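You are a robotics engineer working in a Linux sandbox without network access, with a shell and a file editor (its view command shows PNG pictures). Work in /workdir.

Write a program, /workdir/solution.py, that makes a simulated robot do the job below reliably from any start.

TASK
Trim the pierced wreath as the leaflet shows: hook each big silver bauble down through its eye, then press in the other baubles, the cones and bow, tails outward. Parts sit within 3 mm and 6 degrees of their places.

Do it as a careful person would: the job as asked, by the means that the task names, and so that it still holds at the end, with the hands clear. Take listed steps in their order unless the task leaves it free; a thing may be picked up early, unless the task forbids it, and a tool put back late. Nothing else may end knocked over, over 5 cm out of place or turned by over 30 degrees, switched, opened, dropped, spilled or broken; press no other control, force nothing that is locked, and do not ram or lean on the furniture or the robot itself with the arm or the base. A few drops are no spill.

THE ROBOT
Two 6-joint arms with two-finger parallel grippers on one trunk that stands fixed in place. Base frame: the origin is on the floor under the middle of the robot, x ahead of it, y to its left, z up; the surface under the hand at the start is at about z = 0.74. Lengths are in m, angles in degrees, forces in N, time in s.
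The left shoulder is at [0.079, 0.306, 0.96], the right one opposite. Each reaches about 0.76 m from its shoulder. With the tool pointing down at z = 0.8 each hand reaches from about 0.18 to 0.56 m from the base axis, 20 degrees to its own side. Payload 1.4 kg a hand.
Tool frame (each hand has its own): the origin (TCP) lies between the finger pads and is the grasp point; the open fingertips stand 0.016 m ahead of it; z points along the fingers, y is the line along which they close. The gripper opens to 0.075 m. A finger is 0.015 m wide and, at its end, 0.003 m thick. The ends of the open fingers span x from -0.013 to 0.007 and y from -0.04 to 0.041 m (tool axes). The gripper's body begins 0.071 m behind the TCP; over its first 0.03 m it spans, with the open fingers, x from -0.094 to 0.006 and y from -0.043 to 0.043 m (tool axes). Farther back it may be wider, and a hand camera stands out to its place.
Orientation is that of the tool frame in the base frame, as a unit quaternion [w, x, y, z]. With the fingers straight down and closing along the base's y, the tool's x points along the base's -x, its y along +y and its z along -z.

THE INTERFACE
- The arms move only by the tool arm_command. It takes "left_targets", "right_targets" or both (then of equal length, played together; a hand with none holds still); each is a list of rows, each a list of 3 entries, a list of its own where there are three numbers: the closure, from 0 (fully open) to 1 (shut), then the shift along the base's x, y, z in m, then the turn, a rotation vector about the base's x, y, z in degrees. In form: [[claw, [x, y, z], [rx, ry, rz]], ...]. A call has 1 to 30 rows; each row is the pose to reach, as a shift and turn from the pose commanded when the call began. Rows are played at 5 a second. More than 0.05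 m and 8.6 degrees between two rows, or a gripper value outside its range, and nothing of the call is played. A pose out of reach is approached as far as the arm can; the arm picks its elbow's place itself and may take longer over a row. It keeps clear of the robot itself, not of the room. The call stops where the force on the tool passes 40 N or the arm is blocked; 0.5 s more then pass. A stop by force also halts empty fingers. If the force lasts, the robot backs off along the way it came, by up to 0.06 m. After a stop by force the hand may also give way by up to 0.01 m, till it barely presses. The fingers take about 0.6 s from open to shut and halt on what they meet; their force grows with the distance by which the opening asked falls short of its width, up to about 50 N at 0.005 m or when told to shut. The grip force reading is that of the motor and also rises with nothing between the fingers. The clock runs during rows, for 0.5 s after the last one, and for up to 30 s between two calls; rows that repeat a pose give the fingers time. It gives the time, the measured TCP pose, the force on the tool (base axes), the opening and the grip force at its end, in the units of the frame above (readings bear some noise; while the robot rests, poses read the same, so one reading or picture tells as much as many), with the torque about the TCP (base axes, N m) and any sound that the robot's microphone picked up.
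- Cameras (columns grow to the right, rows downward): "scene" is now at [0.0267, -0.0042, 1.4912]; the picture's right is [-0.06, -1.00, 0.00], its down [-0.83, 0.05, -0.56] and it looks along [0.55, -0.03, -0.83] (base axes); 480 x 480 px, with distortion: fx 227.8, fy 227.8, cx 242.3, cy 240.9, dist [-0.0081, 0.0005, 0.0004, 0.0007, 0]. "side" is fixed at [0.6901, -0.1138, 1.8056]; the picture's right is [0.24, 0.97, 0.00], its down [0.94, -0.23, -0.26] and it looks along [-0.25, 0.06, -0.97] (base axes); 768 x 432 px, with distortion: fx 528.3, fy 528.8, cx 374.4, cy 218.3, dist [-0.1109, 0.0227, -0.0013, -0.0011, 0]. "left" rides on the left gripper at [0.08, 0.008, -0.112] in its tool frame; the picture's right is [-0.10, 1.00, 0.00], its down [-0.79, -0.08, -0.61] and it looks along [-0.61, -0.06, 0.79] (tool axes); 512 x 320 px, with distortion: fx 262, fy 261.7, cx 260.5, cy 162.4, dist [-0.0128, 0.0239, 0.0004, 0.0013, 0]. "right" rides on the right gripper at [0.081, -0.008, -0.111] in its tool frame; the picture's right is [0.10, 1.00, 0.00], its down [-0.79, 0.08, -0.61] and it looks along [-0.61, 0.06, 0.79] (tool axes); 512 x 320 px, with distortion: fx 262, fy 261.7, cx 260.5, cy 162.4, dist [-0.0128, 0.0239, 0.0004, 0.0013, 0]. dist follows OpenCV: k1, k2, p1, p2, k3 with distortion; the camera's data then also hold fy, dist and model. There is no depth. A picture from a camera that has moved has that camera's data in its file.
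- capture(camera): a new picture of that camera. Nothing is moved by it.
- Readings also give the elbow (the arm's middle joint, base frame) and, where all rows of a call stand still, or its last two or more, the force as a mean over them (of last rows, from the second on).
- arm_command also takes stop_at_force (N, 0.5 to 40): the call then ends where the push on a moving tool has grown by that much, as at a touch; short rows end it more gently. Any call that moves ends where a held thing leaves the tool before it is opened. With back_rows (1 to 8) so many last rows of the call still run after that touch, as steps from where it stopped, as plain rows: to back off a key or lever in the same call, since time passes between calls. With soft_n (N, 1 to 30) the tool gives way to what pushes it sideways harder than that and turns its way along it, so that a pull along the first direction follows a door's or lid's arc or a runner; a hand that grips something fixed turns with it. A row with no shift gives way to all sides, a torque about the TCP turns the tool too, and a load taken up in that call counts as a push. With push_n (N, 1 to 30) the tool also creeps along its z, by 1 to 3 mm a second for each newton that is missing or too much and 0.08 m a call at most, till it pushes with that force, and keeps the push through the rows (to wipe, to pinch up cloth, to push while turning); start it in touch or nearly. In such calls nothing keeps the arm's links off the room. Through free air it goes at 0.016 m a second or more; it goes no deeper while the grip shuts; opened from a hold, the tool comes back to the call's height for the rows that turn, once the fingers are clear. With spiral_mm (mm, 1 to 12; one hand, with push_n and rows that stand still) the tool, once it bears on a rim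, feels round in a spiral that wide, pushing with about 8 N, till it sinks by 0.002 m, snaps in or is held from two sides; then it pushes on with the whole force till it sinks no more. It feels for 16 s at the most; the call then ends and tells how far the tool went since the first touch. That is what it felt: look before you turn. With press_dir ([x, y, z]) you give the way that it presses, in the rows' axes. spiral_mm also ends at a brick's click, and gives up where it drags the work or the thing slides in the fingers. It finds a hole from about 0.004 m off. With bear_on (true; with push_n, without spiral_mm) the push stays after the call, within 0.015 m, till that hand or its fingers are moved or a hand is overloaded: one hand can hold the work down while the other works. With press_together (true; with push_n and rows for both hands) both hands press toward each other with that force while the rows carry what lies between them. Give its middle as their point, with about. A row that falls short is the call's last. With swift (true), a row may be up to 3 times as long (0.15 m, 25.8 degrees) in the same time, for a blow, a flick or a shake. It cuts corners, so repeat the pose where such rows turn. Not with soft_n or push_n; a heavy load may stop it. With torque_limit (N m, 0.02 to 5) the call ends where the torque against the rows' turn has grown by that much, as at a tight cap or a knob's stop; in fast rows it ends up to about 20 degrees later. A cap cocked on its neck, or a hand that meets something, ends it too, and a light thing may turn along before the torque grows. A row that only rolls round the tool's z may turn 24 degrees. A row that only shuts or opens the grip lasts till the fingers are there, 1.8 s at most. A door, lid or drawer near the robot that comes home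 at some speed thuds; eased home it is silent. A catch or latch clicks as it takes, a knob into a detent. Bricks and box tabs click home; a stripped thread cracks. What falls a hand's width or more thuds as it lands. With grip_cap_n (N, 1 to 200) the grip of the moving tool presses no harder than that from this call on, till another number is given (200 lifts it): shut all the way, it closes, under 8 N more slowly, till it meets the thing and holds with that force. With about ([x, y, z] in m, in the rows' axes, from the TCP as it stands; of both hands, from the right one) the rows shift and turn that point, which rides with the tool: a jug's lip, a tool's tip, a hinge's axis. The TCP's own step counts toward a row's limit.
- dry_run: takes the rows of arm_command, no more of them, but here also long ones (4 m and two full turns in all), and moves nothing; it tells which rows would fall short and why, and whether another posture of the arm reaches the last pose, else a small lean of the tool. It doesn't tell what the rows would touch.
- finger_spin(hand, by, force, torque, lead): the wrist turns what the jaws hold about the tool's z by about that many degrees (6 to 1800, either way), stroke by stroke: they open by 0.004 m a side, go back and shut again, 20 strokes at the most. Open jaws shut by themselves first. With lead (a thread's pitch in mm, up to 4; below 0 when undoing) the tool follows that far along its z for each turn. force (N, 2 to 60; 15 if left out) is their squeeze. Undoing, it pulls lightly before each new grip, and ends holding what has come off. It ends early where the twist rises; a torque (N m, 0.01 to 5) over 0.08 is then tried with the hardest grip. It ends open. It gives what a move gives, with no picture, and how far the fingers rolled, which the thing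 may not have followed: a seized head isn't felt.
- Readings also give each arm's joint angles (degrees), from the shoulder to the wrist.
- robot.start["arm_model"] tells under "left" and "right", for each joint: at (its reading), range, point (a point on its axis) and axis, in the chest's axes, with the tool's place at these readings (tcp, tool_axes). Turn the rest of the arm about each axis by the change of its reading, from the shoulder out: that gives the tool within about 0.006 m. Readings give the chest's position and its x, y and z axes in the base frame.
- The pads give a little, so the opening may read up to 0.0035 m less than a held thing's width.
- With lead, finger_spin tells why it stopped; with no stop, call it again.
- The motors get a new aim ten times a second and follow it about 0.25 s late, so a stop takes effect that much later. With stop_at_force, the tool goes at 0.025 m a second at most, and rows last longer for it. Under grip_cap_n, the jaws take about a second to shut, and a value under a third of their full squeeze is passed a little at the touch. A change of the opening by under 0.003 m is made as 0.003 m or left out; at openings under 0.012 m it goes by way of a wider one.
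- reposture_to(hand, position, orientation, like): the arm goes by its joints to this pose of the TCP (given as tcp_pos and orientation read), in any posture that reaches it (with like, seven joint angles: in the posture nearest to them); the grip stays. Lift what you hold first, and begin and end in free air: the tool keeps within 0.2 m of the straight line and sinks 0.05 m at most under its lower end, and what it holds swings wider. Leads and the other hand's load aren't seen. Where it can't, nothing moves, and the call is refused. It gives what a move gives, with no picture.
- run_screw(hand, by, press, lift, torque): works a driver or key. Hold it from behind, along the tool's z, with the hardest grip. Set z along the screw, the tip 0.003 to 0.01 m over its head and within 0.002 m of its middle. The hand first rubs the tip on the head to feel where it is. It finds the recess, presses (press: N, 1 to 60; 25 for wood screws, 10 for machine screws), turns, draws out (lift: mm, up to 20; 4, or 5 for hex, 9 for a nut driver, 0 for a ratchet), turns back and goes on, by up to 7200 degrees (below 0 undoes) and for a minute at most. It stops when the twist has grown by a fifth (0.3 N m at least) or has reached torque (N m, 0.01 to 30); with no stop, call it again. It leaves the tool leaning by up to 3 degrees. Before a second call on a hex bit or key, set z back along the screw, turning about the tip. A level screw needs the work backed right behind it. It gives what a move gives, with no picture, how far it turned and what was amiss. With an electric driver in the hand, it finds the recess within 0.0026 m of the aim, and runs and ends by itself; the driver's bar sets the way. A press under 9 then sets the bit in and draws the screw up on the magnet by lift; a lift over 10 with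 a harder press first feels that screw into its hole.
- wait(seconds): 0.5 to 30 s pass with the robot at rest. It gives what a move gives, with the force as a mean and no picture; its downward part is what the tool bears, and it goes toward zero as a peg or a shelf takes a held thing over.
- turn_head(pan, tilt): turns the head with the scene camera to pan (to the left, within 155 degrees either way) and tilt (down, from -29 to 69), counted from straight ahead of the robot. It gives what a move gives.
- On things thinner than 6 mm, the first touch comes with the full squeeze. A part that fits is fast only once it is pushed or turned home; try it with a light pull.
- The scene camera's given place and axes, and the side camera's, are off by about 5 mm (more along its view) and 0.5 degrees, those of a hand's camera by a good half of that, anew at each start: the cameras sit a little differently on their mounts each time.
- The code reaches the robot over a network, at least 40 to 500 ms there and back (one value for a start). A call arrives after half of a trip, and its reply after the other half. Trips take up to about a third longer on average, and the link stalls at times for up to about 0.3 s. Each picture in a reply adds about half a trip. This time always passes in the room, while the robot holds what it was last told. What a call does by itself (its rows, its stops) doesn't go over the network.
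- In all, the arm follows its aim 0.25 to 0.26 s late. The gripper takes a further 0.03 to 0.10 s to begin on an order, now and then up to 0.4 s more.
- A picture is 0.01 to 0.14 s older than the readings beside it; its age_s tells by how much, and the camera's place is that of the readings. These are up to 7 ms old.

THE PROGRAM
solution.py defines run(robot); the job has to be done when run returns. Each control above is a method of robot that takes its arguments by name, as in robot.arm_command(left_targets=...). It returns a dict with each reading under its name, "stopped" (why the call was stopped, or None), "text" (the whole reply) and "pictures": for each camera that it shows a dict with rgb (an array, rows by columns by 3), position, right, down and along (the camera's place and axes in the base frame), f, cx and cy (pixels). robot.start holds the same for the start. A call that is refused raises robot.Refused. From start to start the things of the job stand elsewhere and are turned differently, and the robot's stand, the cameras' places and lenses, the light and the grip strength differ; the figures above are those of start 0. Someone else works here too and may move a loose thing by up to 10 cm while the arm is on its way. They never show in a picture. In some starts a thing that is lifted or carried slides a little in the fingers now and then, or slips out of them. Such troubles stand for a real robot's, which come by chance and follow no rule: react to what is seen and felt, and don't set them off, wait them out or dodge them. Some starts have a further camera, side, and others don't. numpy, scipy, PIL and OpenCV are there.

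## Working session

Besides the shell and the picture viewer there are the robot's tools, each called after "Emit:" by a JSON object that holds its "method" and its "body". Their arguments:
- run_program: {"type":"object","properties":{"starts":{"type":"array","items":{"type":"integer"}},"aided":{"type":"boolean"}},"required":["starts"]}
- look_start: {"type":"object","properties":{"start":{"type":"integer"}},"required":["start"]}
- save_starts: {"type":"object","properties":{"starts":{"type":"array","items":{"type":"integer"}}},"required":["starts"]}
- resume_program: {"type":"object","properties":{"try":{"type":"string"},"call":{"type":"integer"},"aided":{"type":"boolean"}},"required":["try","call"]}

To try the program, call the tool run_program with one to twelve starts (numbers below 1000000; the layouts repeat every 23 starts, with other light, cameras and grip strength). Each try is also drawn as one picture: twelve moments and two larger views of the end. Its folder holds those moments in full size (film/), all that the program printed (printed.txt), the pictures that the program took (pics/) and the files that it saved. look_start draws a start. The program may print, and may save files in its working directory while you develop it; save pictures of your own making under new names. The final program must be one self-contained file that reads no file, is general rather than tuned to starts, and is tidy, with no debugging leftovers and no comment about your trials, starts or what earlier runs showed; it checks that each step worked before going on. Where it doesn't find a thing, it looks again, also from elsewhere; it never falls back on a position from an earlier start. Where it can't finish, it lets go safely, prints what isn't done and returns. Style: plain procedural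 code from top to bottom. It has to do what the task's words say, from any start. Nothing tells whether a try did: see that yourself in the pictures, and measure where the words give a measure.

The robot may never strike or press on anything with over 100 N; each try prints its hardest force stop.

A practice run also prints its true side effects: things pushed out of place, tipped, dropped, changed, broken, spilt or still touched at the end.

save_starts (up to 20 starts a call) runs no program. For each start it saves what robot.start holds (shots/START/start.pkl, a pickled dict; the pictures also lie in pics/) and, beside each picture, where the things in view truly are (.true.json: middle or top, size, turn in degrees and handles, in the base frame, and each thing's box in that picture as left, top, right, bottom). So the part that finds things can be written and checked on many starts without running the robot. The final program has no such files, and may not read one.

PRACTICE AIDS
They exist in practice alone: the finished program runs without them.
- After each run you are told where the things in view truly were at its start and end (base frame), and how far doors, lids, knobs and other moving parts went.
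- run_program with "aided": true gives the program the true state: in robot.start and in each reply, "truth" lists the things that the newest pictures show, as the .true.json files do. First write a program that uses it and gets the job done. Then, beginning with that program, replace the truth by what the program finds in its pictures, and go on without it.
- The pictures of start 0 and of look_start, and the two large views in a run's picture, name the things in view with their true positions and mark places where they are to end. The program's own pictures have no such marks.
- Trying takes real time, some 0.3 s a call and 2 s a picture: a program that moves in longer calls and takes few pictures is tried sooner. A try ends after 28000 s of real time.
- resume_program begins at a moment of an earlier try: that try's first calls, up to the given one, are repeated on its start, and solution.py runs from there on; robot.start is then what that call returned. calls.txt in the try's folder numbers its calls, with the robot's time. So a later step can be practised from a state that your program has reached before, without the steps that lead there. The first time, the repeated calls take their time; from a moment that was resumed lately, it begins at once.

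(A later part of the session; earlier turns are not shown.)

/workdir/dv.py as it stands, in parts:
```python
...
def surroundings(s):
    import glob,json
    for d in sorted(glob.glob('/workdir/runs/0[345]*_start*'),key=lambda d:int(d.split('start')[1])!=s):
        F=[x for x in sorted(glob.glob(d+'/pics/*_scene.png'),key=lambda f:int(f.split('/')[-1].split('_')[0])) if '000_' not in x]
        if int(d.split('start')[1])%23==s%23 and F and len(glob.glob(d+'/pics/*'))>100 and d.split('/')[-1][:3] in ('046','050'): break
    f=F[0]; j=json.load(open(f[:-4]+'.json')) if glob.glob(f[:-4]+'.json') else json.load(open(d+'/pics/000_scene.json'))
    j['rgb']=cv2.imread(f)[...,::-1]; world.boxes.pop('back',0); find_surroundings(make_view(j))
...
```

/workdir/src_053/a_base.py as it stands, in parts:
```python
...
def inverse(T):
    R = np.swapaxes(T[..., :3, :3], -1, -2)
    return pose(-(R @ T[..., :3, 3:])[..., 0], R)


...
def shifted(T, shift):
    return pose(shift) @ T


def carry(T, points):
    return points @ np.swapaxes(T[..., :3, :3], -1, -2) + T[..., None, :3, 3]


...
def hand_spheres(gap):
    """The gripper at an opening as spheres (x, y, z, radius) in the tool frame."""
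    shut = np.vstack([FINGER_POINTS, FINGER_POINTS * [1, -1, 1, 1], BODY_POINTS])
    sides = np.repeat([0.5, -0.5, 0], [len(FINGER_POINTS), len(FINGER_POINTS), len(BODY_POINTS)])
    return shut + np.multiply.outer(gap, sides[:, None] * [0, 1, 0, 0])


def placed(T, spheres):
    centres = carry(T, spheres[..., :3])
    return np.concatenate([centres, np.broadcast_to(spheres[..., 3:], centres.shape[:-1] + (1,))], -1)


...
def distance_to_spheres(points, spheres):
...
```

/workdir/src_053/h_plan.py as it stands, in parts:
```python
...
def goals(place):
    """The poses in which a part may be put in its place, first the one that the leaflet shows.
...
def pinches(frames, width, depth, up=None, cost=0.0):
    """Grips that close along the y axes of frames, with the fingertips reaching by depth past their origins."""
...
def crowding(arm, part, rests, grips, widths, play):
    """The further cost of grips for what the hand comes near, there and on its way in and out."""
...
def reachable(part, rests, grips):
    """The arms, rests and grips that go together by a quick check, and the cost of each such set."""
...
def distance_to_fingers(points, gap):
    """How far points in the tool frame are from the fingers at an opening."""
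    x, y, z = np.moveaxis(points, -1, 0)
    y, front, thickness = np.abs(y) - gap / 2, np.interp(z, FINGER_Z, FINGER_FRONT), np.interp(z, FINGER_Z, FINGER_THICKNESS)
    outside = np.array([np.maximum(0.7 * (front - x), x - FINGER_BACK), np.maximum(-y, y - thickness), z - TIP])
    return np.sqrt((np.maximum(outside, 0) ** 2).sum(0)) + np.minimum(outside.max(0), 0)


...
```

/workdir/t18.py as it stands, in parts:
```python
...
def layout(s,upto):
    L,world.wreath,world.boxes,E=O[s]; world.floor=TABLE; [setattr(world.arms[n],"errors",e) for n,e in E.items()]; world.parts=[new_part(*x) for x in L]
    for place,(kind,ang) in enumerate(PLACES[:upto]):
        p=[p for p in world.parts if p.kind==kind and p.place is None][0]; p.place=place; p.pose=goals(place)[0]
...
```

```bash
cd /workdir && cat t18.py | head -50; cat t82.py; sed -n '1,/^def distance_to_wreath/p' src/a_base.py | sed -n '/^LIMITS/,$p' | head -150
```

```text
from dv import *
rec.restore(C,f'runs/016_start10/ck.pkl')
O=pickle.load(open('v/layouts2.pkl','rb'))
def layout(s,upto):
    L,world.wreath,world.boxes,E=O[s]; world.floor=TABLE; [setattr(world.arms[n],"errors",e) for n,e in E.items()]; world.parts=[new_part(*x) for x in L]
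    for place,(kind,ang) in enumerate(PLACES[:upto]):
        p=[p for p in world.parts if p.kind==kind and p.place is None][0]; p.place=place; p.pose=goals(place)[0]
if __name__=='__main__':
  for s in (10,0,3):
    layout(s,3); p=[p for p in world.parts if p.kind=='hook'][0]
    R=stations(p); G,W=sample_grips(p.shape); G=G[W>.015]; W=W[W>.015]
    ang=np.arctan2(-G[:,2,2],np.abs(G[:,1,2]))/DEG   # tilt toward the legs when lying
    cam=np.sign(-G[:,2,0]*0+G[:,2,0])  # camera on the bead's side
    for name,sel in (('up',R[:,2,2]>.9),('lying table',(R[:,2,2]<.1)&(R[:,2,3]<.76)),('lying board',(R[:,2,2]<.1)&(R[:,2,3]>.76))):
        Q=R[sel][:120]
        for arm in world.arms.values():
            r,g=np.indices((len(Q),len(G))).reshape(2,-1); T=Q[r]@G[g]; ok=(T[:,2,2]<-.3)&np.isfinite(strain(joints_for(arm,T))); r,g=r[ok],g[ok]
            c=crowding(arm,p,Q[r],G[g],W[g],np.full(len(g),PLAY)); f=np.isfinite(c)
            for sg in (1,-1):
                m=cam[g]==sg
                print(s,name,len(Q),arm.name,sg,'reach',np.histogram(ang[g][m],np.arange(20,75,5))[0],'free',np.histogram(ang[g][m&f],np.arange(20,75,5))[0])
from dv import *
C.print=lambda *a: say(*a)
rec.restore(C,'runs/050_start43/ck_584.pkl'); surroundings(43)
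say({k:(np.round(v[0][:3,3],3).tolist(),np.round(v[1],3).tolist()) for k,v in world.boxes.items()})
for p in world.parts:
    if p.kind=='hook':
        say(p.place,p.snapped,swing_left(p,p.place)/DEG); t=time.time(); p.pose=nearest_goal(p,p.place)
        S=plan_swing(p,swing_left(p,p.place)); say(S.arm.name,S.path[:,:3,3]*1e3,S.path[0,:3,:3],time.time()-t)
LIMITS = np.array([[-130, -80, 29, -87, -87, -117], [130, 115, 172, 87, 87, 117]]) * DEG
MASSES = np.array([0, 1.47, 0.98, 0.47, 0.4, 0.75])
MASS_CENTRES = np.array([[0, 0, 0], [0, 0, 0.13], [0.125, 0, 0.05], [0, 0, -0.055], [0, 0, 0], [-0.02, 0, -0.07]])
STIFFNESS = np.array([80, 80, 80, 10, 10, 10.0])
MOUNTS = {"left": pose([0.0801, 0.0077, -0.111], rotation(np.array([-28.5, -31.47, 91.7]) * DEG)),
          "right": pose([0.0801, -0.0077, -0.1114], rotation(np.array([-30.6, -27.75, 81.1]) * DEG))}
OPENING = 0.075
BACKLASH, UNLOADED = 0.14 * DEG, np.array([1, 0, 0, 0, 1, 1], bool)

# What the readings miss: joint zeros, sag under load, backlash, the arm's foot, the camera's mount.
ERROR_MEAN = np.r_[np.zeros(6), np.full(3, 0.3 * DEG), -0.2 * DEG, np.full(5, -0.07 * DEG), np.zeros(4), -0.7 * DEG,
                   np.zeros(7)]
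ERROR_SPREAD = np.r_[np.array([1, 1, 1, 3, 3, 3]) * DEG, np.full(3, 0.2 * DEG), np.full(6, 0.07 * DEG),
                     np.array([6, 5, 4]) * MM, np.array([0.4, 0.5, 0.01]) * DEG, np.full(3, 2 * MM),
                     np.full(3, 0.3 * DEG)]


def chain(arm, q):
    """The frames of the six links."""
    T, frames = pose(arm.shoulder), []
    for j in range(6):
        T = T @ LINKS[j] @ turn(AXES[j], q[..., j] + ZEROS[j])
        frames.append(T)
    return np.stack(frames, -3)


def forward(arm, q):
    return chain(arm, q)[..., 5, :, :] @ FLANGE


def backward(arm, T):
    """The joint angles of a tool pose, NaN where it is out of reach."""
    T = T @ inverse(FLANGE)
    wrist = T[..., :3, 3] - arm.shoulder
    swing = heading(wrist)
    M = turn(2, -swing) @ T
    pitch = np.arctan2(M[..., 0, 2], M[..., 2, 2])
    out = norm(wrist[..., :2]) - 0.02 + 0.074 * np.sin(pitch)
    up = wrist[..., 2] + 0.074 * np.cos(pitch)
    upper, fore = 0.264, np.hypot(0.245, 0.06)
    cosine = (out ** 2 + up ** 2 - upper ** 2 - fore ** 2) / (2 * upper * fore)
    bend = np.arccos(np.where(np.abs(cosine) < 1, cosine, np.nan))
    shoulder = np.arctan2(out, up) - np.arctan2(fore * np.sin(bend), upper + fore * cosine)
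    elbow = bend + np.arctan2(0.06, 0.245)
    return np.stack([swing, shoulder, elbow, pitch + np.pi - shoulder - elbow,
                     np.arcsin(np.clip(-M[..., 1, 2], -1, 1)), np.arctan2(M[..., 1, 0], M[..., 1, 1])], -1)


def joint_axes(frames):
    return np.stack([frames[..., j, :3, AXES[j]] for j in range(6)], -2)


def jacobian(arm, q, point):
    frames = chain(arm, q)
    axes = joint_axes(frames)
    columns = np.concatenate([np.cross(axes, point[..., None, :] - frames[..., :3, 3]), axes], -1)
    return np.swapaxes(columns, -1, -2)


def weight_torque(arm, q):
    frames = chain(arm, q)
    centres = carry(frames, MASS_CENTRES[:, None])[..., 0, :]
    moment = np.cumsum((MASSES[:, None] * centres)[..., ::-1, :], -2)[..., ::-1, :]
    moment = moment - np.cumsum(MASSES[::-1])[::-1, None] * frames[..., :3, 3]
    return (np.cross(moment, -9.81 * UP) * joint_axes(frames)).sum(-1)


def joint_error(arm, q, lean, errors):
    sag = np.zeros(np.broadcast_shapes(q.shape, errors.shape[:-1] + (6,)))
    sag[..., 1:4] = errors[..., 6:9] * weight_torque(arm, q)[..., 1:4] / [6, 5, 1]
    return errors[..., :6] + sag + errors[..., 9:15] * lean


def foot_error(arm, errors):
    step = errors[..., 15:21] + errors[..., 3:4] * [0.22, 0, 0, 0, 0, 0]
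    return nudged(pose(arm.shoulder), step) @ pose(-arm.shoulder)


def true_tool(arm, q, lean=0.0, errors=None):
    """Where the tool truly is at the joint readings q; lean is the side on which the backlash lies."""
    errors = arm.errors if errors is None else errors
    return foot_error(arm, errors) @ forward(arm, q + joint_error(arm, q, lean, errors))


def mount(arm, errors=None):
    return nudged(MOUNTS[arm.name], (arm.errors if errors is None else errors)[..., 21:])


def joints_for(arm, T, lean=0.0):
    """The joint readings at which the tool truly is at T."""
    q = backward(arm, inverse(foot_error(arm, arm.errors)) @ T)
    return q - joint_error(arm, q, lean, arm.errors)


def joint_room(q, limits=LIMITS):
    """The least distance to a joint's limit; negative where q cannot be reached."""
    return np.nan_to_num(np.minimum(q - limits[0], limits[1] - q).min(-1), nan=-1.0)


# ---------------------------------------------------------------- keeping clear of things

FINGER_Z = np.array([-60, -51, -48, -42, -31, -20, -10, -2, 4, 9, 13, 16]) * MM
FINGER_FRONT = np.array([-96, -96, -80, -65, -50, -40, -30, -22.5, -17, -12.5, -9.5, -7]) * MM
FINGER_THICKNESS = np.array([23, 23, 21, 19, 14.5, 10.5, 7, 5.3, 4.3, 3.6, 3, 2.6]) * MM
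FINGER_BACK = 7.5 * MM
FINGER_POINTS = np.array([[x, y, z, max(0, -z) / 15]
                          for z, front, thickness in zip(FINGER_Z, FINGER_FRONT, FINGER_THICKNESS)
                          for x in np.linspace(front, FINGER_BACK, 4 if z > 0 else 6) for y in (0, thickness)])
BODY_POINTS = np.array([[x, y, -70, 15] for x in np.linspace(-87, -3, 6) for y in np.linspace(-33, 33, 5)]
                       + [[-44, 0, z, 36] for z in (-110, -140, -170)] + [[x, 0, -125, 12] for x in (5, 25, 45, 65)]
                       + [[86, y, -120, 20] for y in (-8, 8)]) * MM
LINK_POINTS = [(2, [0, 0, 0], 0.055), (2, [0.07, 0, 0.055], 0.05), (2, [0.16, 0, 0.06], 0.045),
               (3, [0, 0, 0], 0.05), (3, [0.035, 0, -0.074], 0.04), (3, [0.065, 0, -0.074], 0.04)]
TRUNK = (pose([0.05, 0, 0.835]), np.array([0.127, 0.44, 0.03]))
BODY = [TRUNK, (pose([-0.03, 0, 1.2]), np.array([0.09, 0.09, 0.4])),
        *((pose([0.06, side, 0.94]), np.array([0.055, 0.055, 0.09])) for side in (0.3, -0.3))]
WREATH_TOP = 0.7692


def hand_spheres(gap):
    """The gripper at an opening as spheres (x, y, z, radius) in the tool frame."""
    shut = np.vstack([FINGER_POINTS, FINGER_POINTS * [1, -1, 1, 1], BODY_POINTS])
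    sides = np.repeat([0.5, -0.5, 0], [len(FINGER_POINTS), len(FINGER_POINTS), len(BODY_POINTS)])
    return shut + np.multiply.outer(gap, sides[:, None] * [0, 1, 0, 0])


def placed(T, spheres):
    centres = carry(T, spheres[..., :3])
    return np.concatenate([centres, np.broadcast_to(spheres[..., 3:], centres.shape[:-1] + (1,))], -1)


def link_spheres(arm, q):
    frames = chain(arm, q)
    return np.concatenate([placed(frames[..., j, :, :], np.array([[*centre, radius]])) for j, centre, radius in LINK_POINTS], -2)


def arm_spheres(arm, q, gap, load=None):
    hand = hand_spheres(gap) if load is None else np.vstack([hand_spheres(gap), load])
    return np.concatenate([link_spheres(arm, q), placed(true_tool(arm, q), hand)], -2)


def part_spheres(but=None):
    """The spheres of each part that is not in a hand."""
    return [placed(part.pose, part.shape.spheres) for part in world.parts if part is not but and not part.holder]


def distance_to_spheres(points, spheres):
    distances = [np.zeros(0)]
    for first in range(0, len(points), 4000):
        some = points[first:first + 4000]
```

```bash
cd /workdir && cat > t88.py <<'E'
from t18 import *
import sys
def table(s,place,xr):
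    layout(s,place); surroundings(s)
    p=[p for p in world.parts if p.kind=='hook' and p.place is None][0]
    G,W,_=pinches(at(3000,[xr[0],0,1],(0,0),[xr[1],0,1]),0.0079,(1.5,4))
    hand=placed(G,hand_spheres(W)); d=distance_to_spheres(hand[...,:3].reshape(-1,3),p.shape.spheres).reshape(len(G),-1)
    G=G[(d-hand[...,3]).min(1)>-1.5*MM]; W=W[:len(G)]
    ends=goals(place); ball=goals(place-3)[0,:3,3]; out=[]
    for k,e in enumerate(ends):
        a,r,g,c=reachable(p,e[None],G); best=None
        for i,arm in enumerate(world.arms.values()):
            gg=g[a==i]; cc=c[a==i]
            if not len(gg): continue
            cr=crowding(arm,p,e[None][0*gg],G[gg],W[gg],0*gg+RELEASE); ok=np.isfinite(cr)
            if not ok.any(): continue
            gg=gg[ok]; loc=carry(inverse(shifted((e@G[gg])[:,None],np.outer([0,.007,.014,.021,.03],UP))),ball[None])[...,0,:]
            cl=(distance_to_fingers(loc,0.007)-0.0285).min(1)
            j=np.argmax(np.minimum(cl,.010)-0.001*(cc[ok]+cr[ok]))
            o=(cl[j],'LR'[i],np.arccos(-(e@G[gg[j]])[2,2])/DEG)
            if best is None or o>best: best=o
        if best: out.append('%d:%s%.0f/%.0f'%((k*15+180)%360-180,best[1],best[0]*1e3,best[2]))
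    out.sort(key=lambda o:int(o.split(':')[0]))
    say(s,'p',place,np.round(ends[0,:2,3]*1e3).astype(int),' '.join(out))
for s in map(int,sys.argv[1].split(',')):
    for place in (3,4,5):
        layout(s,place)
        if goals(place)[0,0,3]>0.5:
            table(s,place,(-1,2))
            if len(sys.argv)>2: table(s,place,(2,5))
E
python3 t88.py 0,1,2,3,4,6,8,10,12,16,22 x
```

```text
0 p 3 [ 505 -113] -135:R4/53 -120:R5/12 -105:R7/12 -90:R9/4 -75:R10/3 -60:R11/7 -45:R10/7 -30:R8/7 -15:R6/7 0:R4/7
0 p 3 [ 505 -113] -135:R5/50 -120:R7/7 -105:R9/7 -90:R11/2 -75:R11/3 -60:R13/8 -45:R13/8 -30:R11/8 -15:R9/8 0:R7/8 15:R4/8
0 p 4 [505 108] -90:L3/4 -75:L4/8 -60:L6/8 -45:L8/8 -30:L10/8 -15:L10/11 0:L10/4 15:L9/3 30:L8/35 45:L6/35 60:L4/51 75:L3/51
0 p 4 [505 108] -90:L4/6 -75:L6/7 -60:L9/7 -45:L10/9 -30:L11/10 -15:L13/7 0:L11/6 15:L10/2 30:L10/6 45:L8/34 60:L5/54 75:L3/55
0 p 5 [633  21] 60:L10/64 75:L9/58 90:L6/51 105:L4/40 120:L4/37 135:L4/40
0 p 5 [633  21] 60:L15/63 75:L11/52 90:L9/52 105:L4/37 120:L4/34 135:L4/42 150:R3/54
1 p 5 [585 114] 60:L12/36 75:L8/56 90:L6/52 105:L4/40 120:L3/32 135:L4/43
1 p 5 [585 114] 60:L15/33 75:L10/50 90:L9/50 105:L5/39 120:L4/31 135:L4/39 150:L3/50
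2 p 5 [533 -36] 15:R3/18 30:R5/20 45:L12/42 60:L9/53 75:L9/57 90:L7/53 105:R7/21 120:R3/34 135:R4/42
2 p 5 [533 -36] 0:R4/18 15:R6/18 30:R7/20 45:L10/54 60:L11/52 75:L11/55 90:L9/53 105:R10/12 120:R7/33 135:R4/41 150:R3/55
3 p 3 [634  -9] 30:L3/52
3 p 3 [634  -9] 30:L4/53
3 p 5 [504 122] -30:L4/38 -15:L5/52 0:L6/52 15:L7/52 30:L8/52 45:R10/60 60:L11/60 75:R9/58 90:R7/52 105:L7/30 120:R3/35 135:R4/43
3 p 5 [504 122] -30:L4/54 -15:L6/54 0:L8/54 15:L9/54 30:L11/54 45:R11/54 60:R10/47 75:R10/52 90:R10/54 105:L10/29 120:R5/34 135:R4/40 150:R3/54
4 p 5 [533  70] 45:L11/5 60:L10/54 75:L9/54 90:L7/51 105:L3/37 120:L3/34 135:L3/37
4 p 5 [533  70] -15:L3/16 0:L4/18 15:L4/22 45:L15/6 60:L11/47 75:L11/55 90:L9/48 105:L5/38 120:L4/34 135:L4/40 150:R3/48
6 p 5 [617 109] 60:L10/60 75:L9/58 90:L7/52 105:L4/40 120:L3/32 135:L4/42
6 p 5 [617 109] 60:L14/62 75:L11/54 90:L10/54 105:L5/38 120:L4/35 135:L4/38 150:R3/55
8 p 3 [505 -70] -135:R4/52 -120:R5/34 -105:R7/34 -90:R9/3 -75:R10/1 -60:R10/7 -45:R10/7 -30:R7/11 -15:R5/11 0:R4/11
8 p 3 [505 -70] -135:R4/44 -120:R7/31 -105:R10/31 -90:R11/1 -75:R11/5 -60:R11/8 -45:R13/10 -30:R10/10 -15:R9/9 0:R6/9 15:R4/9
8 p 4 [507 151] -90:L3/3 -75:L4/8 -60:L6/8 -45:L8/8 -30:L10/8 -15:L10/7 0:L10/3 15:L9/3 30:L7/3 45:L6/29 60:L4/29
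8 p 4 [507 151] -90:L4/5 -75:L6/7 -60:L9/7 -45:L10/9 -30:L12/7 -15:L14/6 0:L13/5 15:L11/4 30:L10/4 45:L8/29 60:L5/29 75:L3/50
8 p 5 [634  62] 75:L9/57 90:L7/53 105:L4/39 120:L3/36 135:L4/39
8 p 5 [634  62] 75:L10/56 90:L9/54 105:L5/38 120:L4/35 135:L4/38 150:R3/54
10 p 5 [534 -38] 15:R3/18 30:R4/21 45:L10/63 60:L11/59 75:L9/57 90:L7/52 105:R7/25 120:R3/34 135:R4/42
10 p 5 [534 -38] 0:R4/19 15:R6/19 30:R7/20 45:L14/62 60:L11/47 75:L10/52 90:L9/52 105:R10/25 120:R4/35 135:R4/42 150:R3/49
12 p 5 [532  70] 45:L10/6 60:L11/59 75:L10/59 90:L7/53 105:L3/39 120:L3/35 135:R4/43
12 p 5 [532  70] 0:L4/18 15:L3/25 45:L14/5 60:L10/49 75:L10/52 90:L9/52 105:L5/39 120:L5/35 135:R4/39 150:R3/54
```

```bash
cd /workdir && python3 lg.py 053_start58 532 532 mrf | cut -c1-170; grep -E "^ *(53[3-9]|54[0-9]|55[0-3])\b" runs/053_start58/calls.txt | tr '\n' ';'
```

```text
S 5 n 532 t 1322
 plan cost 2.6 edges 24232 legs [(put,0,8,2.6)]
   ~hook 406,153,769/-90/1>527,68,809/-45/1 n535
   ~hook 383,312,884/-115/62>406,153,769/-90/0 n536
 register left [0.9 0.8] [70 40] [0.5 -0.2 -0.3 -0 -0 -0]
 register right [0.7 0.5] [76 50] [-0 -0.8 0.3 -0.1 -0 -0]
 in hand [1.7 -0.2 -0.7 -0.5 0.4 0.2] [3 28 4] [15 36 6] proof 18 doubt [0.5 0.8] T405,-68,770/-91/0
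 eye [-0.6 -0.1 0.6] [98 17 32] [112 19 39] proof 18
   ~hook 527,68,809/-45/1>530,69,800/-45/1 n542
   ~hook 530,69,800/-45/1>528,70,800/-45/2 n543
   ~eyed 371,-64,788/70/115>370,-64,788/73/118 n544
   ~hook 528,70,800/-45/2>529,70,803/-45/1 n544
   ~hook 529,70,803/-45/1>532,69,798/-45/1 n545
   ~eyed 528,31,788/-177/113>526,31,788/-175/115 n546
   ~hook 532,69,798/-45/1>531,70,795/-45/1 n546
   ~hook 531,70,795/-45/1>528,71,793/-45/2 n547
   ~hook 528,71,793/-45/2>533,69,801/-45/1 n548
   ~hook 533,69,801/-45/1>531,70,797/-45/1 n549
 above [-0.8 -0.1 -1.2 -0.4 -0.6 1] n=550 F [-0.5 0.3 2.2] gap 6.9
   ~hook 531,70,797/-45/1>529,70,791/-46/1 n551
   ~hook 529,70,791/-46/1>528,69,790/-46/1 n552
   ~hook 528,69,790/-46/1>528,68,786/-46/1 n553
 sunk [0.7 2.1 4.4 0.1 -1.1 1] stays -1.4 n=553 F [1.5 -0.8 2.2] gap 6.9
   ~hook 528,68,786/-46/1>528,68,777/-46/1 n554
 bears 2 [0.8 2.3 -7.5 0 -1.5 1.8] n=555 F [0.1 0.4 4.7] gap 6.9
   ~hook 528,68,777/-46/1>528,68,769/-46/1 n556
 press 8 n=556 F [-6.6 2.3 6.5] gap 6.9 [snap]
 left at [0.1 -2.4 -0.1 -0 1.8 -1.8]
533 1330.2 s arm_command;534 1331.9 s arm_command;535 1336.8 s arm_command;536 1337.3 s capture;537 1343.3 s arm_command;538 1343.9 s capture;539 1350.0 s arm_command;540 1351.4 s arm_command;541 1352.9 s arm_command;542 1354.9 s arm_command;543 1356.8 s arm_command;544 1358.7 s arm_command;545 1361.1 s arm_command;546 1362.9 s arm_command;547 1364.9 s arm_command;548 1367.0 s arm_command;549 1369.0 s arm_command;550 1371.0 s arm_command;551 1372.8 s arm_command;552 1374.7 s arm_command;553 1376.6 s arm_command;
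```

```bash
cd /workdir && cat src/e_fit.py | grep -v "^$"
```

```text
# ---------------------------------------------------------------- fitting shapes to pictures
VIEW_NOISE = np.array([0.7, 0.7, 0.4])
DIMPLE_HEIGHT = 0.7905
def between(value, low, high):
    return np.clip((value - low) / (high - low), 0, 1)
def cue(view, name):
    """How much each pixel looks like one of the parts' materials, from 0 to 1."""
    if name not in view.cues:
        R, G, B = np.log(cv2.GaussianBlur(view.rgb, (0, 0), 0.7)).transpose(2, 0, 1)
        light = cv2.GaussianBlur(np.log(view.rgb.mean(2)), (0, 0), 0.6)
        if name == "wire":
            box = np.ones((5, 5), np.uint8)
            ridges = [cv2.morphologyEx(light, way, box) for way in (cv2.MORPH_TOPHAT, cv2.MORPH_BLACKHAT)]
            likeness = between(np.maximum(*ridges), 0.05, 0.2)
        elif name == "cone":
            rough = np.clip(np.abs(light - cv2.GaussianBlur(light, (0, 0), 1.8)) * 2000, 0, 255).astype(np.uint8)
            likeness = (between(cv2.medianBlur(rough, 5) / 2000, 0.007, 0.025) * between(light, 5.2, 4.7)
                        * between(R - G, 0.19, 0.29) * between(R - G, 0.7, 0.55) * between(R + B - 2 * G, -0.25, -0.1))
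        else:
            likeness = {"red": between(R + B - 2 * G, 0.25, 0.9),
                        "bow": between(R + B - 2 * G, 0.18, 0.4),
                        "gold": between(G - B, 0.4, 0.58) * between(R - G, 0.08, 0.16) * between(R - G, 0.7, 0.55),
                        "bead": between(B - R, 0.2, 0.55),
                        "stem": between(G - 0.85 * R - 0.15 * B, -0.04, 0.08),
                        "silver": between(B - R, -0.35, -0.15) * between(light, 4.3, 4.8)}[name]
        view.cues[name] = (likeness * view.free).astype(np.float32)
    return view.cues[name]
def unhidden(eye, points, parts=()):
    """Whether none of the given parts' spheres and no fixed thing stands between the eye and each point."""
    steps = np.array([1, 5, 10, 16, 24, 34, 48, 70, 100, 140])[:, None] * MM
    on_the_way = points[..., None, :] + unit(eye - points)[..., None, :] * steps
    return distance_to_room(on_the_way.reshape(-1, 3), parts, MM).reshape(on_the_way.shape[:-1]).min(-1) > 0
def outline(shape, view, T):
    """Points on the outline of a shape at the pose T, their normals in the picture and their pieces' numbers."""
    hulls, rows = [], []
    for piece in shape.solids:
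        pixels = project(view, carry(T, piece))
        ring = cv2.convexHull(pixels.astype(np.float32), returnPoints=False)[:, 0]
        ring = np.r_[ring, ring[0]]
        sides = np.diff(pixels[ring], axis=0)
        normals, run = unit(sides)[:, ::-1] * [1, -1], np.r_[0, np.cumsum(norm(sides))]
        at = np.arange(1, run[-1], max(2, run[-1] / 80))
        side = np.searchsorted(run, at) - 1
        share = ((at - run[side]) / norm(sides)[side])[:, None]
        rows.append((piece[ring[side]] * (1 - share) + piece[ring[side + 1]] * share, normals[side]))
        hulls.append((normals, (normals * pixels[ring[:-1]]).sum(1)))
    for wire in shape.wires:
        rows.append((wire, unit(np.gradient(project(view, carry(T, wire)), axis=0))[:, ::-1] * [1, -1]))
    points, normals = (np.concatenate(column) for column in zip(*rows))
    pieces = np.repeat(np.arange(len(rows)), [len(row[0]) for row in rows])
    pixels, outer = project(view, carry(T, points)), np.ones(len(points), bool)
    for k, (sides, limits) in enumerate(hulls):
        outer &= (pieces == k) | ((pixels @ sides.T - limits).max(1) > 1.2)
    return points[outer], normals[outer], pieces[outer]
def edge_merits(shape, view, pixels, normals, pieces, reach):
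    """How much like the part's edge or wire the picture looks, as each outline point slides along its normal."""
    slide, inside, outside, middle = edge_profiles(view.rgb, pixels, normals, reach + 1.5)
    light = middle.mean((1, 2))[:, None]
    strength = norm(inside - outside)[:, 3:-3] / light / 1.7
    merit = np.minimum(strength, 0.12 + 0.2 * strength) / 0.15
    for name in set(shape.materials) - {"silver", "wire"}:
        own = np.array(shape.materials)[pieces] == name
        if own.any():
            _, within, beyond, _ = edge_profiles(cue(view, name), pixels[own], normals[own], reach + 1.5)
            merit[own] *= np.clip(2 * (within[:, 2:-4] - beyond[:, 4:-2]), 0.05, 1)
    wire = pieces >= len(shape.solids)
    before, after, on = inside[wire, :-6], outside[wire, 6:], middle[wire, 3:-3]
    strength[wire] = (norm(2 * on - before - after) - 0.8 * norm(before - after)) / light[wire] / 3.4
    merit[wire] = np.clip(strength[wire], 0, 0.1 + 0.2 * strength[wire]) / 0.1
    return slide[3:-3], strength, merit
def find_edges(part, view, T, reach):
    """Match the visible outline of a part at the pose T to edges and thin lines in the picture."""
    points, normals, pieces = outline(part.shape, view, T)
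    if len(points):
        shown = seen(view, carry(T, points)) & unhidden(view.pose[:3, 3], carry(T, points), part_spheres(part))
        points, normals, pieces = points[shown], normals[shown], pieces[shown]
    if len(points) < 8:
        return None
    pixels = project(view, carry(T, points))
    slide, strength, merit = edge_merits(part.shape, view, pixels, normals, pieces, reach)
    offset, _, merit = strongest(slide, strength, merit * np.exp(-0.5 * (slide / reach) ** 2))
    return Record(view=view, points=points, at=carry(T, points), normals=normals, pieces=pieces, trust=np.minimum(merit, 1),
                  found=pixels + normals * offset[:, None])
def plain_behind(eyes, points):
    """Whether each point shows against something else than the small balls along the wreath's rims."""
    sight = points - eyes[:, None]
    ground = points + sight * (WREATH_TOP - 0.003 - points[:, 2:]) / sight[..., 2:]
    aside = np.abs(norm(ground[..., :2] - world.wreath[:2, 3]) - HOLE_CIRCLE)
    return (aside < 0.023) | (aside > 0.06)
def evidence(shape, edges):
    """For each point matched in a view, the log odds that the part made what is seen there, not clutter behind it."""
    slide, strength, merit = edge_merits(shape, edges.view, edges.found, edges.normals, edges.pieces, 12)
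    peaks = (strength >= np.roll(strength, 1, 1)) & (strength >= np.roll(strength, -1, 1)) & (np.abs(slide) > 2)
    rivals = (peaks & (merit > np.maximum(0.6 * edges.trust, 0.2)[:, None])).sum(1)
    plain = plain_behind(edges.view.pose[None, :3, 3], edges.at)[0] | (np.array(shape.materials) != "wire")[edges.pieces]
    chance = np.clip(0.04 + 0.09 * rivals + 0.5 * ~plain, 0, 0.72)
    crowd = (norm(edges.found[:, None] - edges.found) < 1.5).sum(1)
    return np.where(edges.met, np.log(0.75 / chance), np.log(0.25 / (1 - chance))) / crowd * shape.importance[edges.pieces]
def merit_of(shape, fit, first_piece=0):
    """The evidence for a fit. Its best view counts half, since any one picture can be matched by chance."""
    odds = [evidence(shape, edges)[edges.pieces >= first_piece].sum() for edges in fit.matches]
    return sum(odds) - 0.5 * max([0, *odds])
def proof_of(shape, fit):
    """The evidence for the stem, legs or eye alone, which tell how the part is turned."""
    return merit_of(shape, fit, 1)
def edge_misses(edges, T):
    return ((project(edges.view, carry(T, edges.points)) - edges.found) * edges.normals).sum(-1)
def fit_part(part, views, T, stiffness, reaches=(8, 5, 3, 2, 2), prior=None):
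    """Refine a part's pose on its outline in the views, in each of which it may be shifted or swollen a little."""
    prior, count = T if prior is None else prior, len(part.shape.materials)
    for reach in reaches:
        matches = [edges for view in views if (edges := find_edges(part, view, T, reach))]
        slips = np.zeros((len(matches), 3))
        for _ in range(3):
            normal, gradient, couplings = stiffness.copy(), stiffness @ difference(T, prior), []
            for edges, slip in zip(matches, slips):
                misses = edge_misses(edges, nudged(T, SMALL_STEPS))
                J = np.c_[(misses[1:] - misses[0]).T / 1e-5, edges.normals, edges.pieces < len(part.shape.solids)]
                edges.miss = misses[0] + J[:, 6:] @ slip
                weighted = J.T * edges.trust / (1 + (2.5 * edges.miss / reach) ** 2)
                H, g = weighted @ J, weighted @ misses[0]
                own = np.linalg.inv(H[6:, 6:] + np.diag((VIEW_NOISE * [edges.view.slack, edges.view.slack, 1]) ** -2))
                normal += H[:6, :6] - H[:6, 6:] @ own @ H[6:, :6]
                gradient += g[:6] - H[:6, 6:] @ own @ g[6:]
                couplings.append((own, H[6:, :6], g[6:]))
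            step = -np.linalg.solve(normal, gradient)
            T, slips = nudged(T, step), [-own @ (g + H @ step) for own, H, g in couplings]
    met, expected = np.zeros((2, count))
    for edges in matches:
        edges.met = (edges.trust > 0.2) & (np.abs(edges.miss) < 1.2)
        met += np.bincount(edges.pieces, edges.met, count)
        expected += np.bincount(edges.pieces, minlength=count)
    return Record(pose=T, covariance=np.linalg.inv(normal), met=met, expected=expected, matches=matches, slips=slips)
def probe_merit(shape, views, T):
    """How well the colours agree with the shape at each of the poses T."""
    merit = np.zeros(len(T))
    for view in views:
        centres = project(view, T[:, None, :3, 3])
        radius = shape.core * view.focal[0] / norm(T[0, :3, 3] - view.pose[:3, 3])
        for name, points, weight in shape.probes:
            pixels = project(view, carry(T, points))
            likeness = cv2.GaussianBlur(cv2.dilate(cue(view, name), np.ones((1 + 2 * (name == "wire"),) * 2)), (0, 0), 1)
            usual = np.maximum(0.3 * view.free, cv2.blur(likeness, (17, 17)) * (name == "wire"))
            counted = norm(pixels - centres) > radius if norm(points).min() > shape.core else 1
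            if shape.kind == "silver":
                counted = counted * plain_behind(view.pose[None, :3, 3], carry(T, points).reshape(-1, 3)).reshape(len(T), -1)
            merit += weight * (sample(likeness - usual, pixels) * counted).mean(1)
    heights = carry(T, shape.spheres[:, :3])[..., 2] - shape.spheres[:, 3]
    return merit / len(views) - np.maximum(TABLE - 0.002 - heights.min(1), 0) / 0.02 - heights[:, -1] / 0.3
def likely_poses(shape, views, centre, spread):
    """A few distinct poses near a centre that agree best with the colours in the views."""
    T = pose(centre + random.normal(size=(12000, 3)) * spread / 2, Rotation.random(12000, random).as_matrix())
    merit = probe_merit(shape, views, T)
    for keep, angle in ((150, 14), (80, 10), (40, 7), (20, 5), (12, 3), (6, 0)):
        marks, chosen = carry(T, shape.marks), []
        for i in np.argsort(-merit)[:600]:
            if len(chosen) < keep and (norm(marks[chosen] - marks[i]).max(-1, initial=0) > 0.006).all():
                chosen.append(i)
        T = T[chosen]
        if not angle:
            return T
        steps = random.normal(size=(len(T), 2400 // keep, 6)) * np.repeat([spread * angle / 14, angle * DEG], 3)
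        trials = nudged(T[:, None], steps * (np.arange(steps.shape[1]) > 0)[:, None])
        merits = probe_merit(shape, views, trials.reshape(-1, 4, 4)).reshape(len(T), -1)
        T, merit = trials[np.arange(len(T)), merits.argmax(1)], merits.max(1)
def votes(shape, views, centres):
    """How well a blob of the shape's colour and size shows at each centre, over the views that can see it."""
    around = polar(1, np.arange(8) * np.pi / 4)[:, :2]
    total, count = np.zeros((2, len(centres)))
    for view in views:
        pixels, distance = project(view, centres), norm(centres - view.pose[:3, 3])
        shown = seen(view, centres)
        if shown.any():
            shown[shown] = unhidden(view.pose[:3, 3], centres[shown] + UP * shape.core / 2)
        offsets = around * (shape.core * view.focal[0] / distance)[:, None, None]
        likeness = cv2.GaussianBlur(cue(view, shape.materials[0]), (0, 0), 1.5)
        inner, middle, outer = (sample(likeness, pixels[:, None] + k * offsets).mean(1) for k in (0.3, 0.65, 1.5))
        weight = shown * np.minimum(0.3 / distance, 1.5) ** 2
        total, count = total + weight * ((inner + middle) / 2 - 0.7 * outer), count + weight
    return total / (count + 0.3)
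def grid(low, high, cell):
    return np.stack(np.meshgrid(*map(np.arange, low, high, [cell] * 3), indexing="ij"), -1).reshape(-1, 3)
def spring(shift, angle):
    return np.diag(np.r_[np.ones(3) * shift, np.ones(3) * angle] ** -2.0)
def edge_field(view):
    """The direction of the edges in a picture, as the cosine and sine of twice their normal's angle."""
    if "edges" not in view.cues:
        image = cv2.GaussianBlur(np.log(view.rgb), (0, 0), 0.8)
        dx, dy = (cv2.Sobel(image, -1, *order, scale=0.125) for order in ((1, 0), (0, 1)))
        xx, yy, xy = (cv2.GaussianBlur(product.mean(2), (0, 0), 0.7) for product in (dx * dx, dy * dy, dx * dy))
        view.cues["edges"] = np.dstack([xx - yy, 2 * xy]) * (view.free / (xx + yy + 0.012 ** 2))[..., None]
    return view.cues["edges"]
def rim_votes(shape, views, centres):
    """How well the rim of a ball shows around each of a set of centres."""
    total = np.zeros(len(centres))
    for view in views:
        pixels = project(view, ball_rims(view.pose[:3, 3], centres, shape.radius))
        x, y = unit(np.roll(pixels, 1, 1) - np.roll(pixels, -1, 1)).transpose(2, 0, 1)
        total += (sample(edge_field(view), pixels) * np.dstack([y * y - x * x, -2 * x * y])).sum(-1).mean(1)
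    return total / len(views)
def search_part(part, views, centre, hints=()):
    """The best fit of a part that lies near a centre, turned any way; the poses hints are given some credit."""
    shape = part.shape
    if shape.kind == "silver":
        centres = np.vstack([grid(np.r_[centre[:2] - 0.034, z], np.r_[centre[:2] + 0.034, z + MM], 1.5 * MM)
                             for z in (TABLE + shape.radius, DIMPLE_HEIGHT)])
        centre = centres[(rim_votes(shape, views, centres) + 0.3 * votes(shape, views, centres)).argmax()]
    else:
        centres = grid(centre - 0.024, centre + 0.024, 0.004)
        centre = centres[votes(shape, views, centres).argmax()]
        if shape.radius:
            centres = grid(centre - 0.012, centre + 0.012, 1.5 * MM)
            centre = centres[rim_votes(shape, views, centres).argmax()]
    return fit_any_way(part, views, centre, hints)
def buried(shape, T):
    """How many of a shape's spheres lie deep in the table, or inside the wreath but in none of its holes."""
    local = carry(inverse(world.wreath) @ T, shape.spheres[:, :3])
    bores, angles = np.array([(BORES[kind], angle * DEG) for kind, angle in PLACES]).T
    in_hole = (norm((local[:, None] - polar(HOLE_CIRCLE, angles))[..., :2]) < bores + 3 * MM).any(1)
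    in_wreath = (local[:, 2] < -3 * MM) & (np.abs(norm(local[:, :2]) - HOLE_CIRCLE) < 0.022) & ~in_hole
    return (in_wreath | (local[:, 2] - shape.spheres[:, 3] < TABLE - WREATH_TOP - 4 * MM)).sum()
def laid_flat(hook, views, T):
    """The fit of a hook that lies flat on the table or a board, and looks much as it does at the pose T."""
    sight = T[:3, 3] - np.mean([view.pose[:3, 3] for view in views], 0)
    rise = support(T[None, :3, 3])[0][0] + 3.95 * MM - T[2, 3]
    T = nudged(T, np.r_[sight * rise / sight[2], np.cross(T[:3, 1] * np.sign(T[2, 1]), UP)])
    return fit_part(hook, views, T, spring([5 * MM, 5 * MM, 0.5 * MM], [DEG, DEG, 0.1]), (5, 3, 2, 2))
def fit_any_way(part, views, centre, hints):
    shape, loose = part.shape, partial(fit_part, part, views, stiffness=spring(0.005, 0.2), reaches=(5, 3, 2))
    starts = likely_poses(shape, views, centre, 0 if shape.radius else shape.core / 4)
    favoured = [fit_part(part, views, T, spring(0.003, 0.05), (5, 3, 2, 2)) for T in hints]
    fits = [loose(T) for T in [pose(centre, T[:3, :3]) for T in hints] + list(starts)]
    if shape.kind == "silver":
        level = pose(centre) @ turn(2, np.arange(72) * 5 * DEG)
        merits = probe_merit(shape, views, level)
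        peaks = [i for i in np.argsort(-merits) if merits[i] == np.roll(merits, 2 - i)[:5].max()]
        favoured += [loose(T, stiffness=spring(0.005, [2 * DEG, 2 * DEG, 0.1])) for T in level[peaks[:4]]]
    if shape.kind == "hook":
        fits += [loose(pose(centre) @ turn(2, spin * DEG) @ lie) for spin in (0, 30, 60) for lie in (turn(0, 90 * DEG), np.eye(4))]
        bead = max(fits, key=lambda fit: fit.met[0] - 0.4 * fit.expected[0]).pose
        fits += [loose(bead @ turn(1, quarter * DEG) @ turn(2, flip * DEG)) for quarter in (0, 90, 180, 270) for flip in (0, 180)]
        if abs((best := max(fits + favoured, key=partial(merit_of, shape)).pose)[2, 1]) > 0.8:
            favoured.append(laid_flat(part, views, best))
    credits = [7] * len(hints) + [4] * (len(favoured) - len(hints)) + [0] * len(fits)
    fits = favoured + fits
    return fits[np.argmax([merit_of(shape, fit) - 7 * buried(shape, fit.pose) + credit for fit, credit in zip(fits, credits)])]
```

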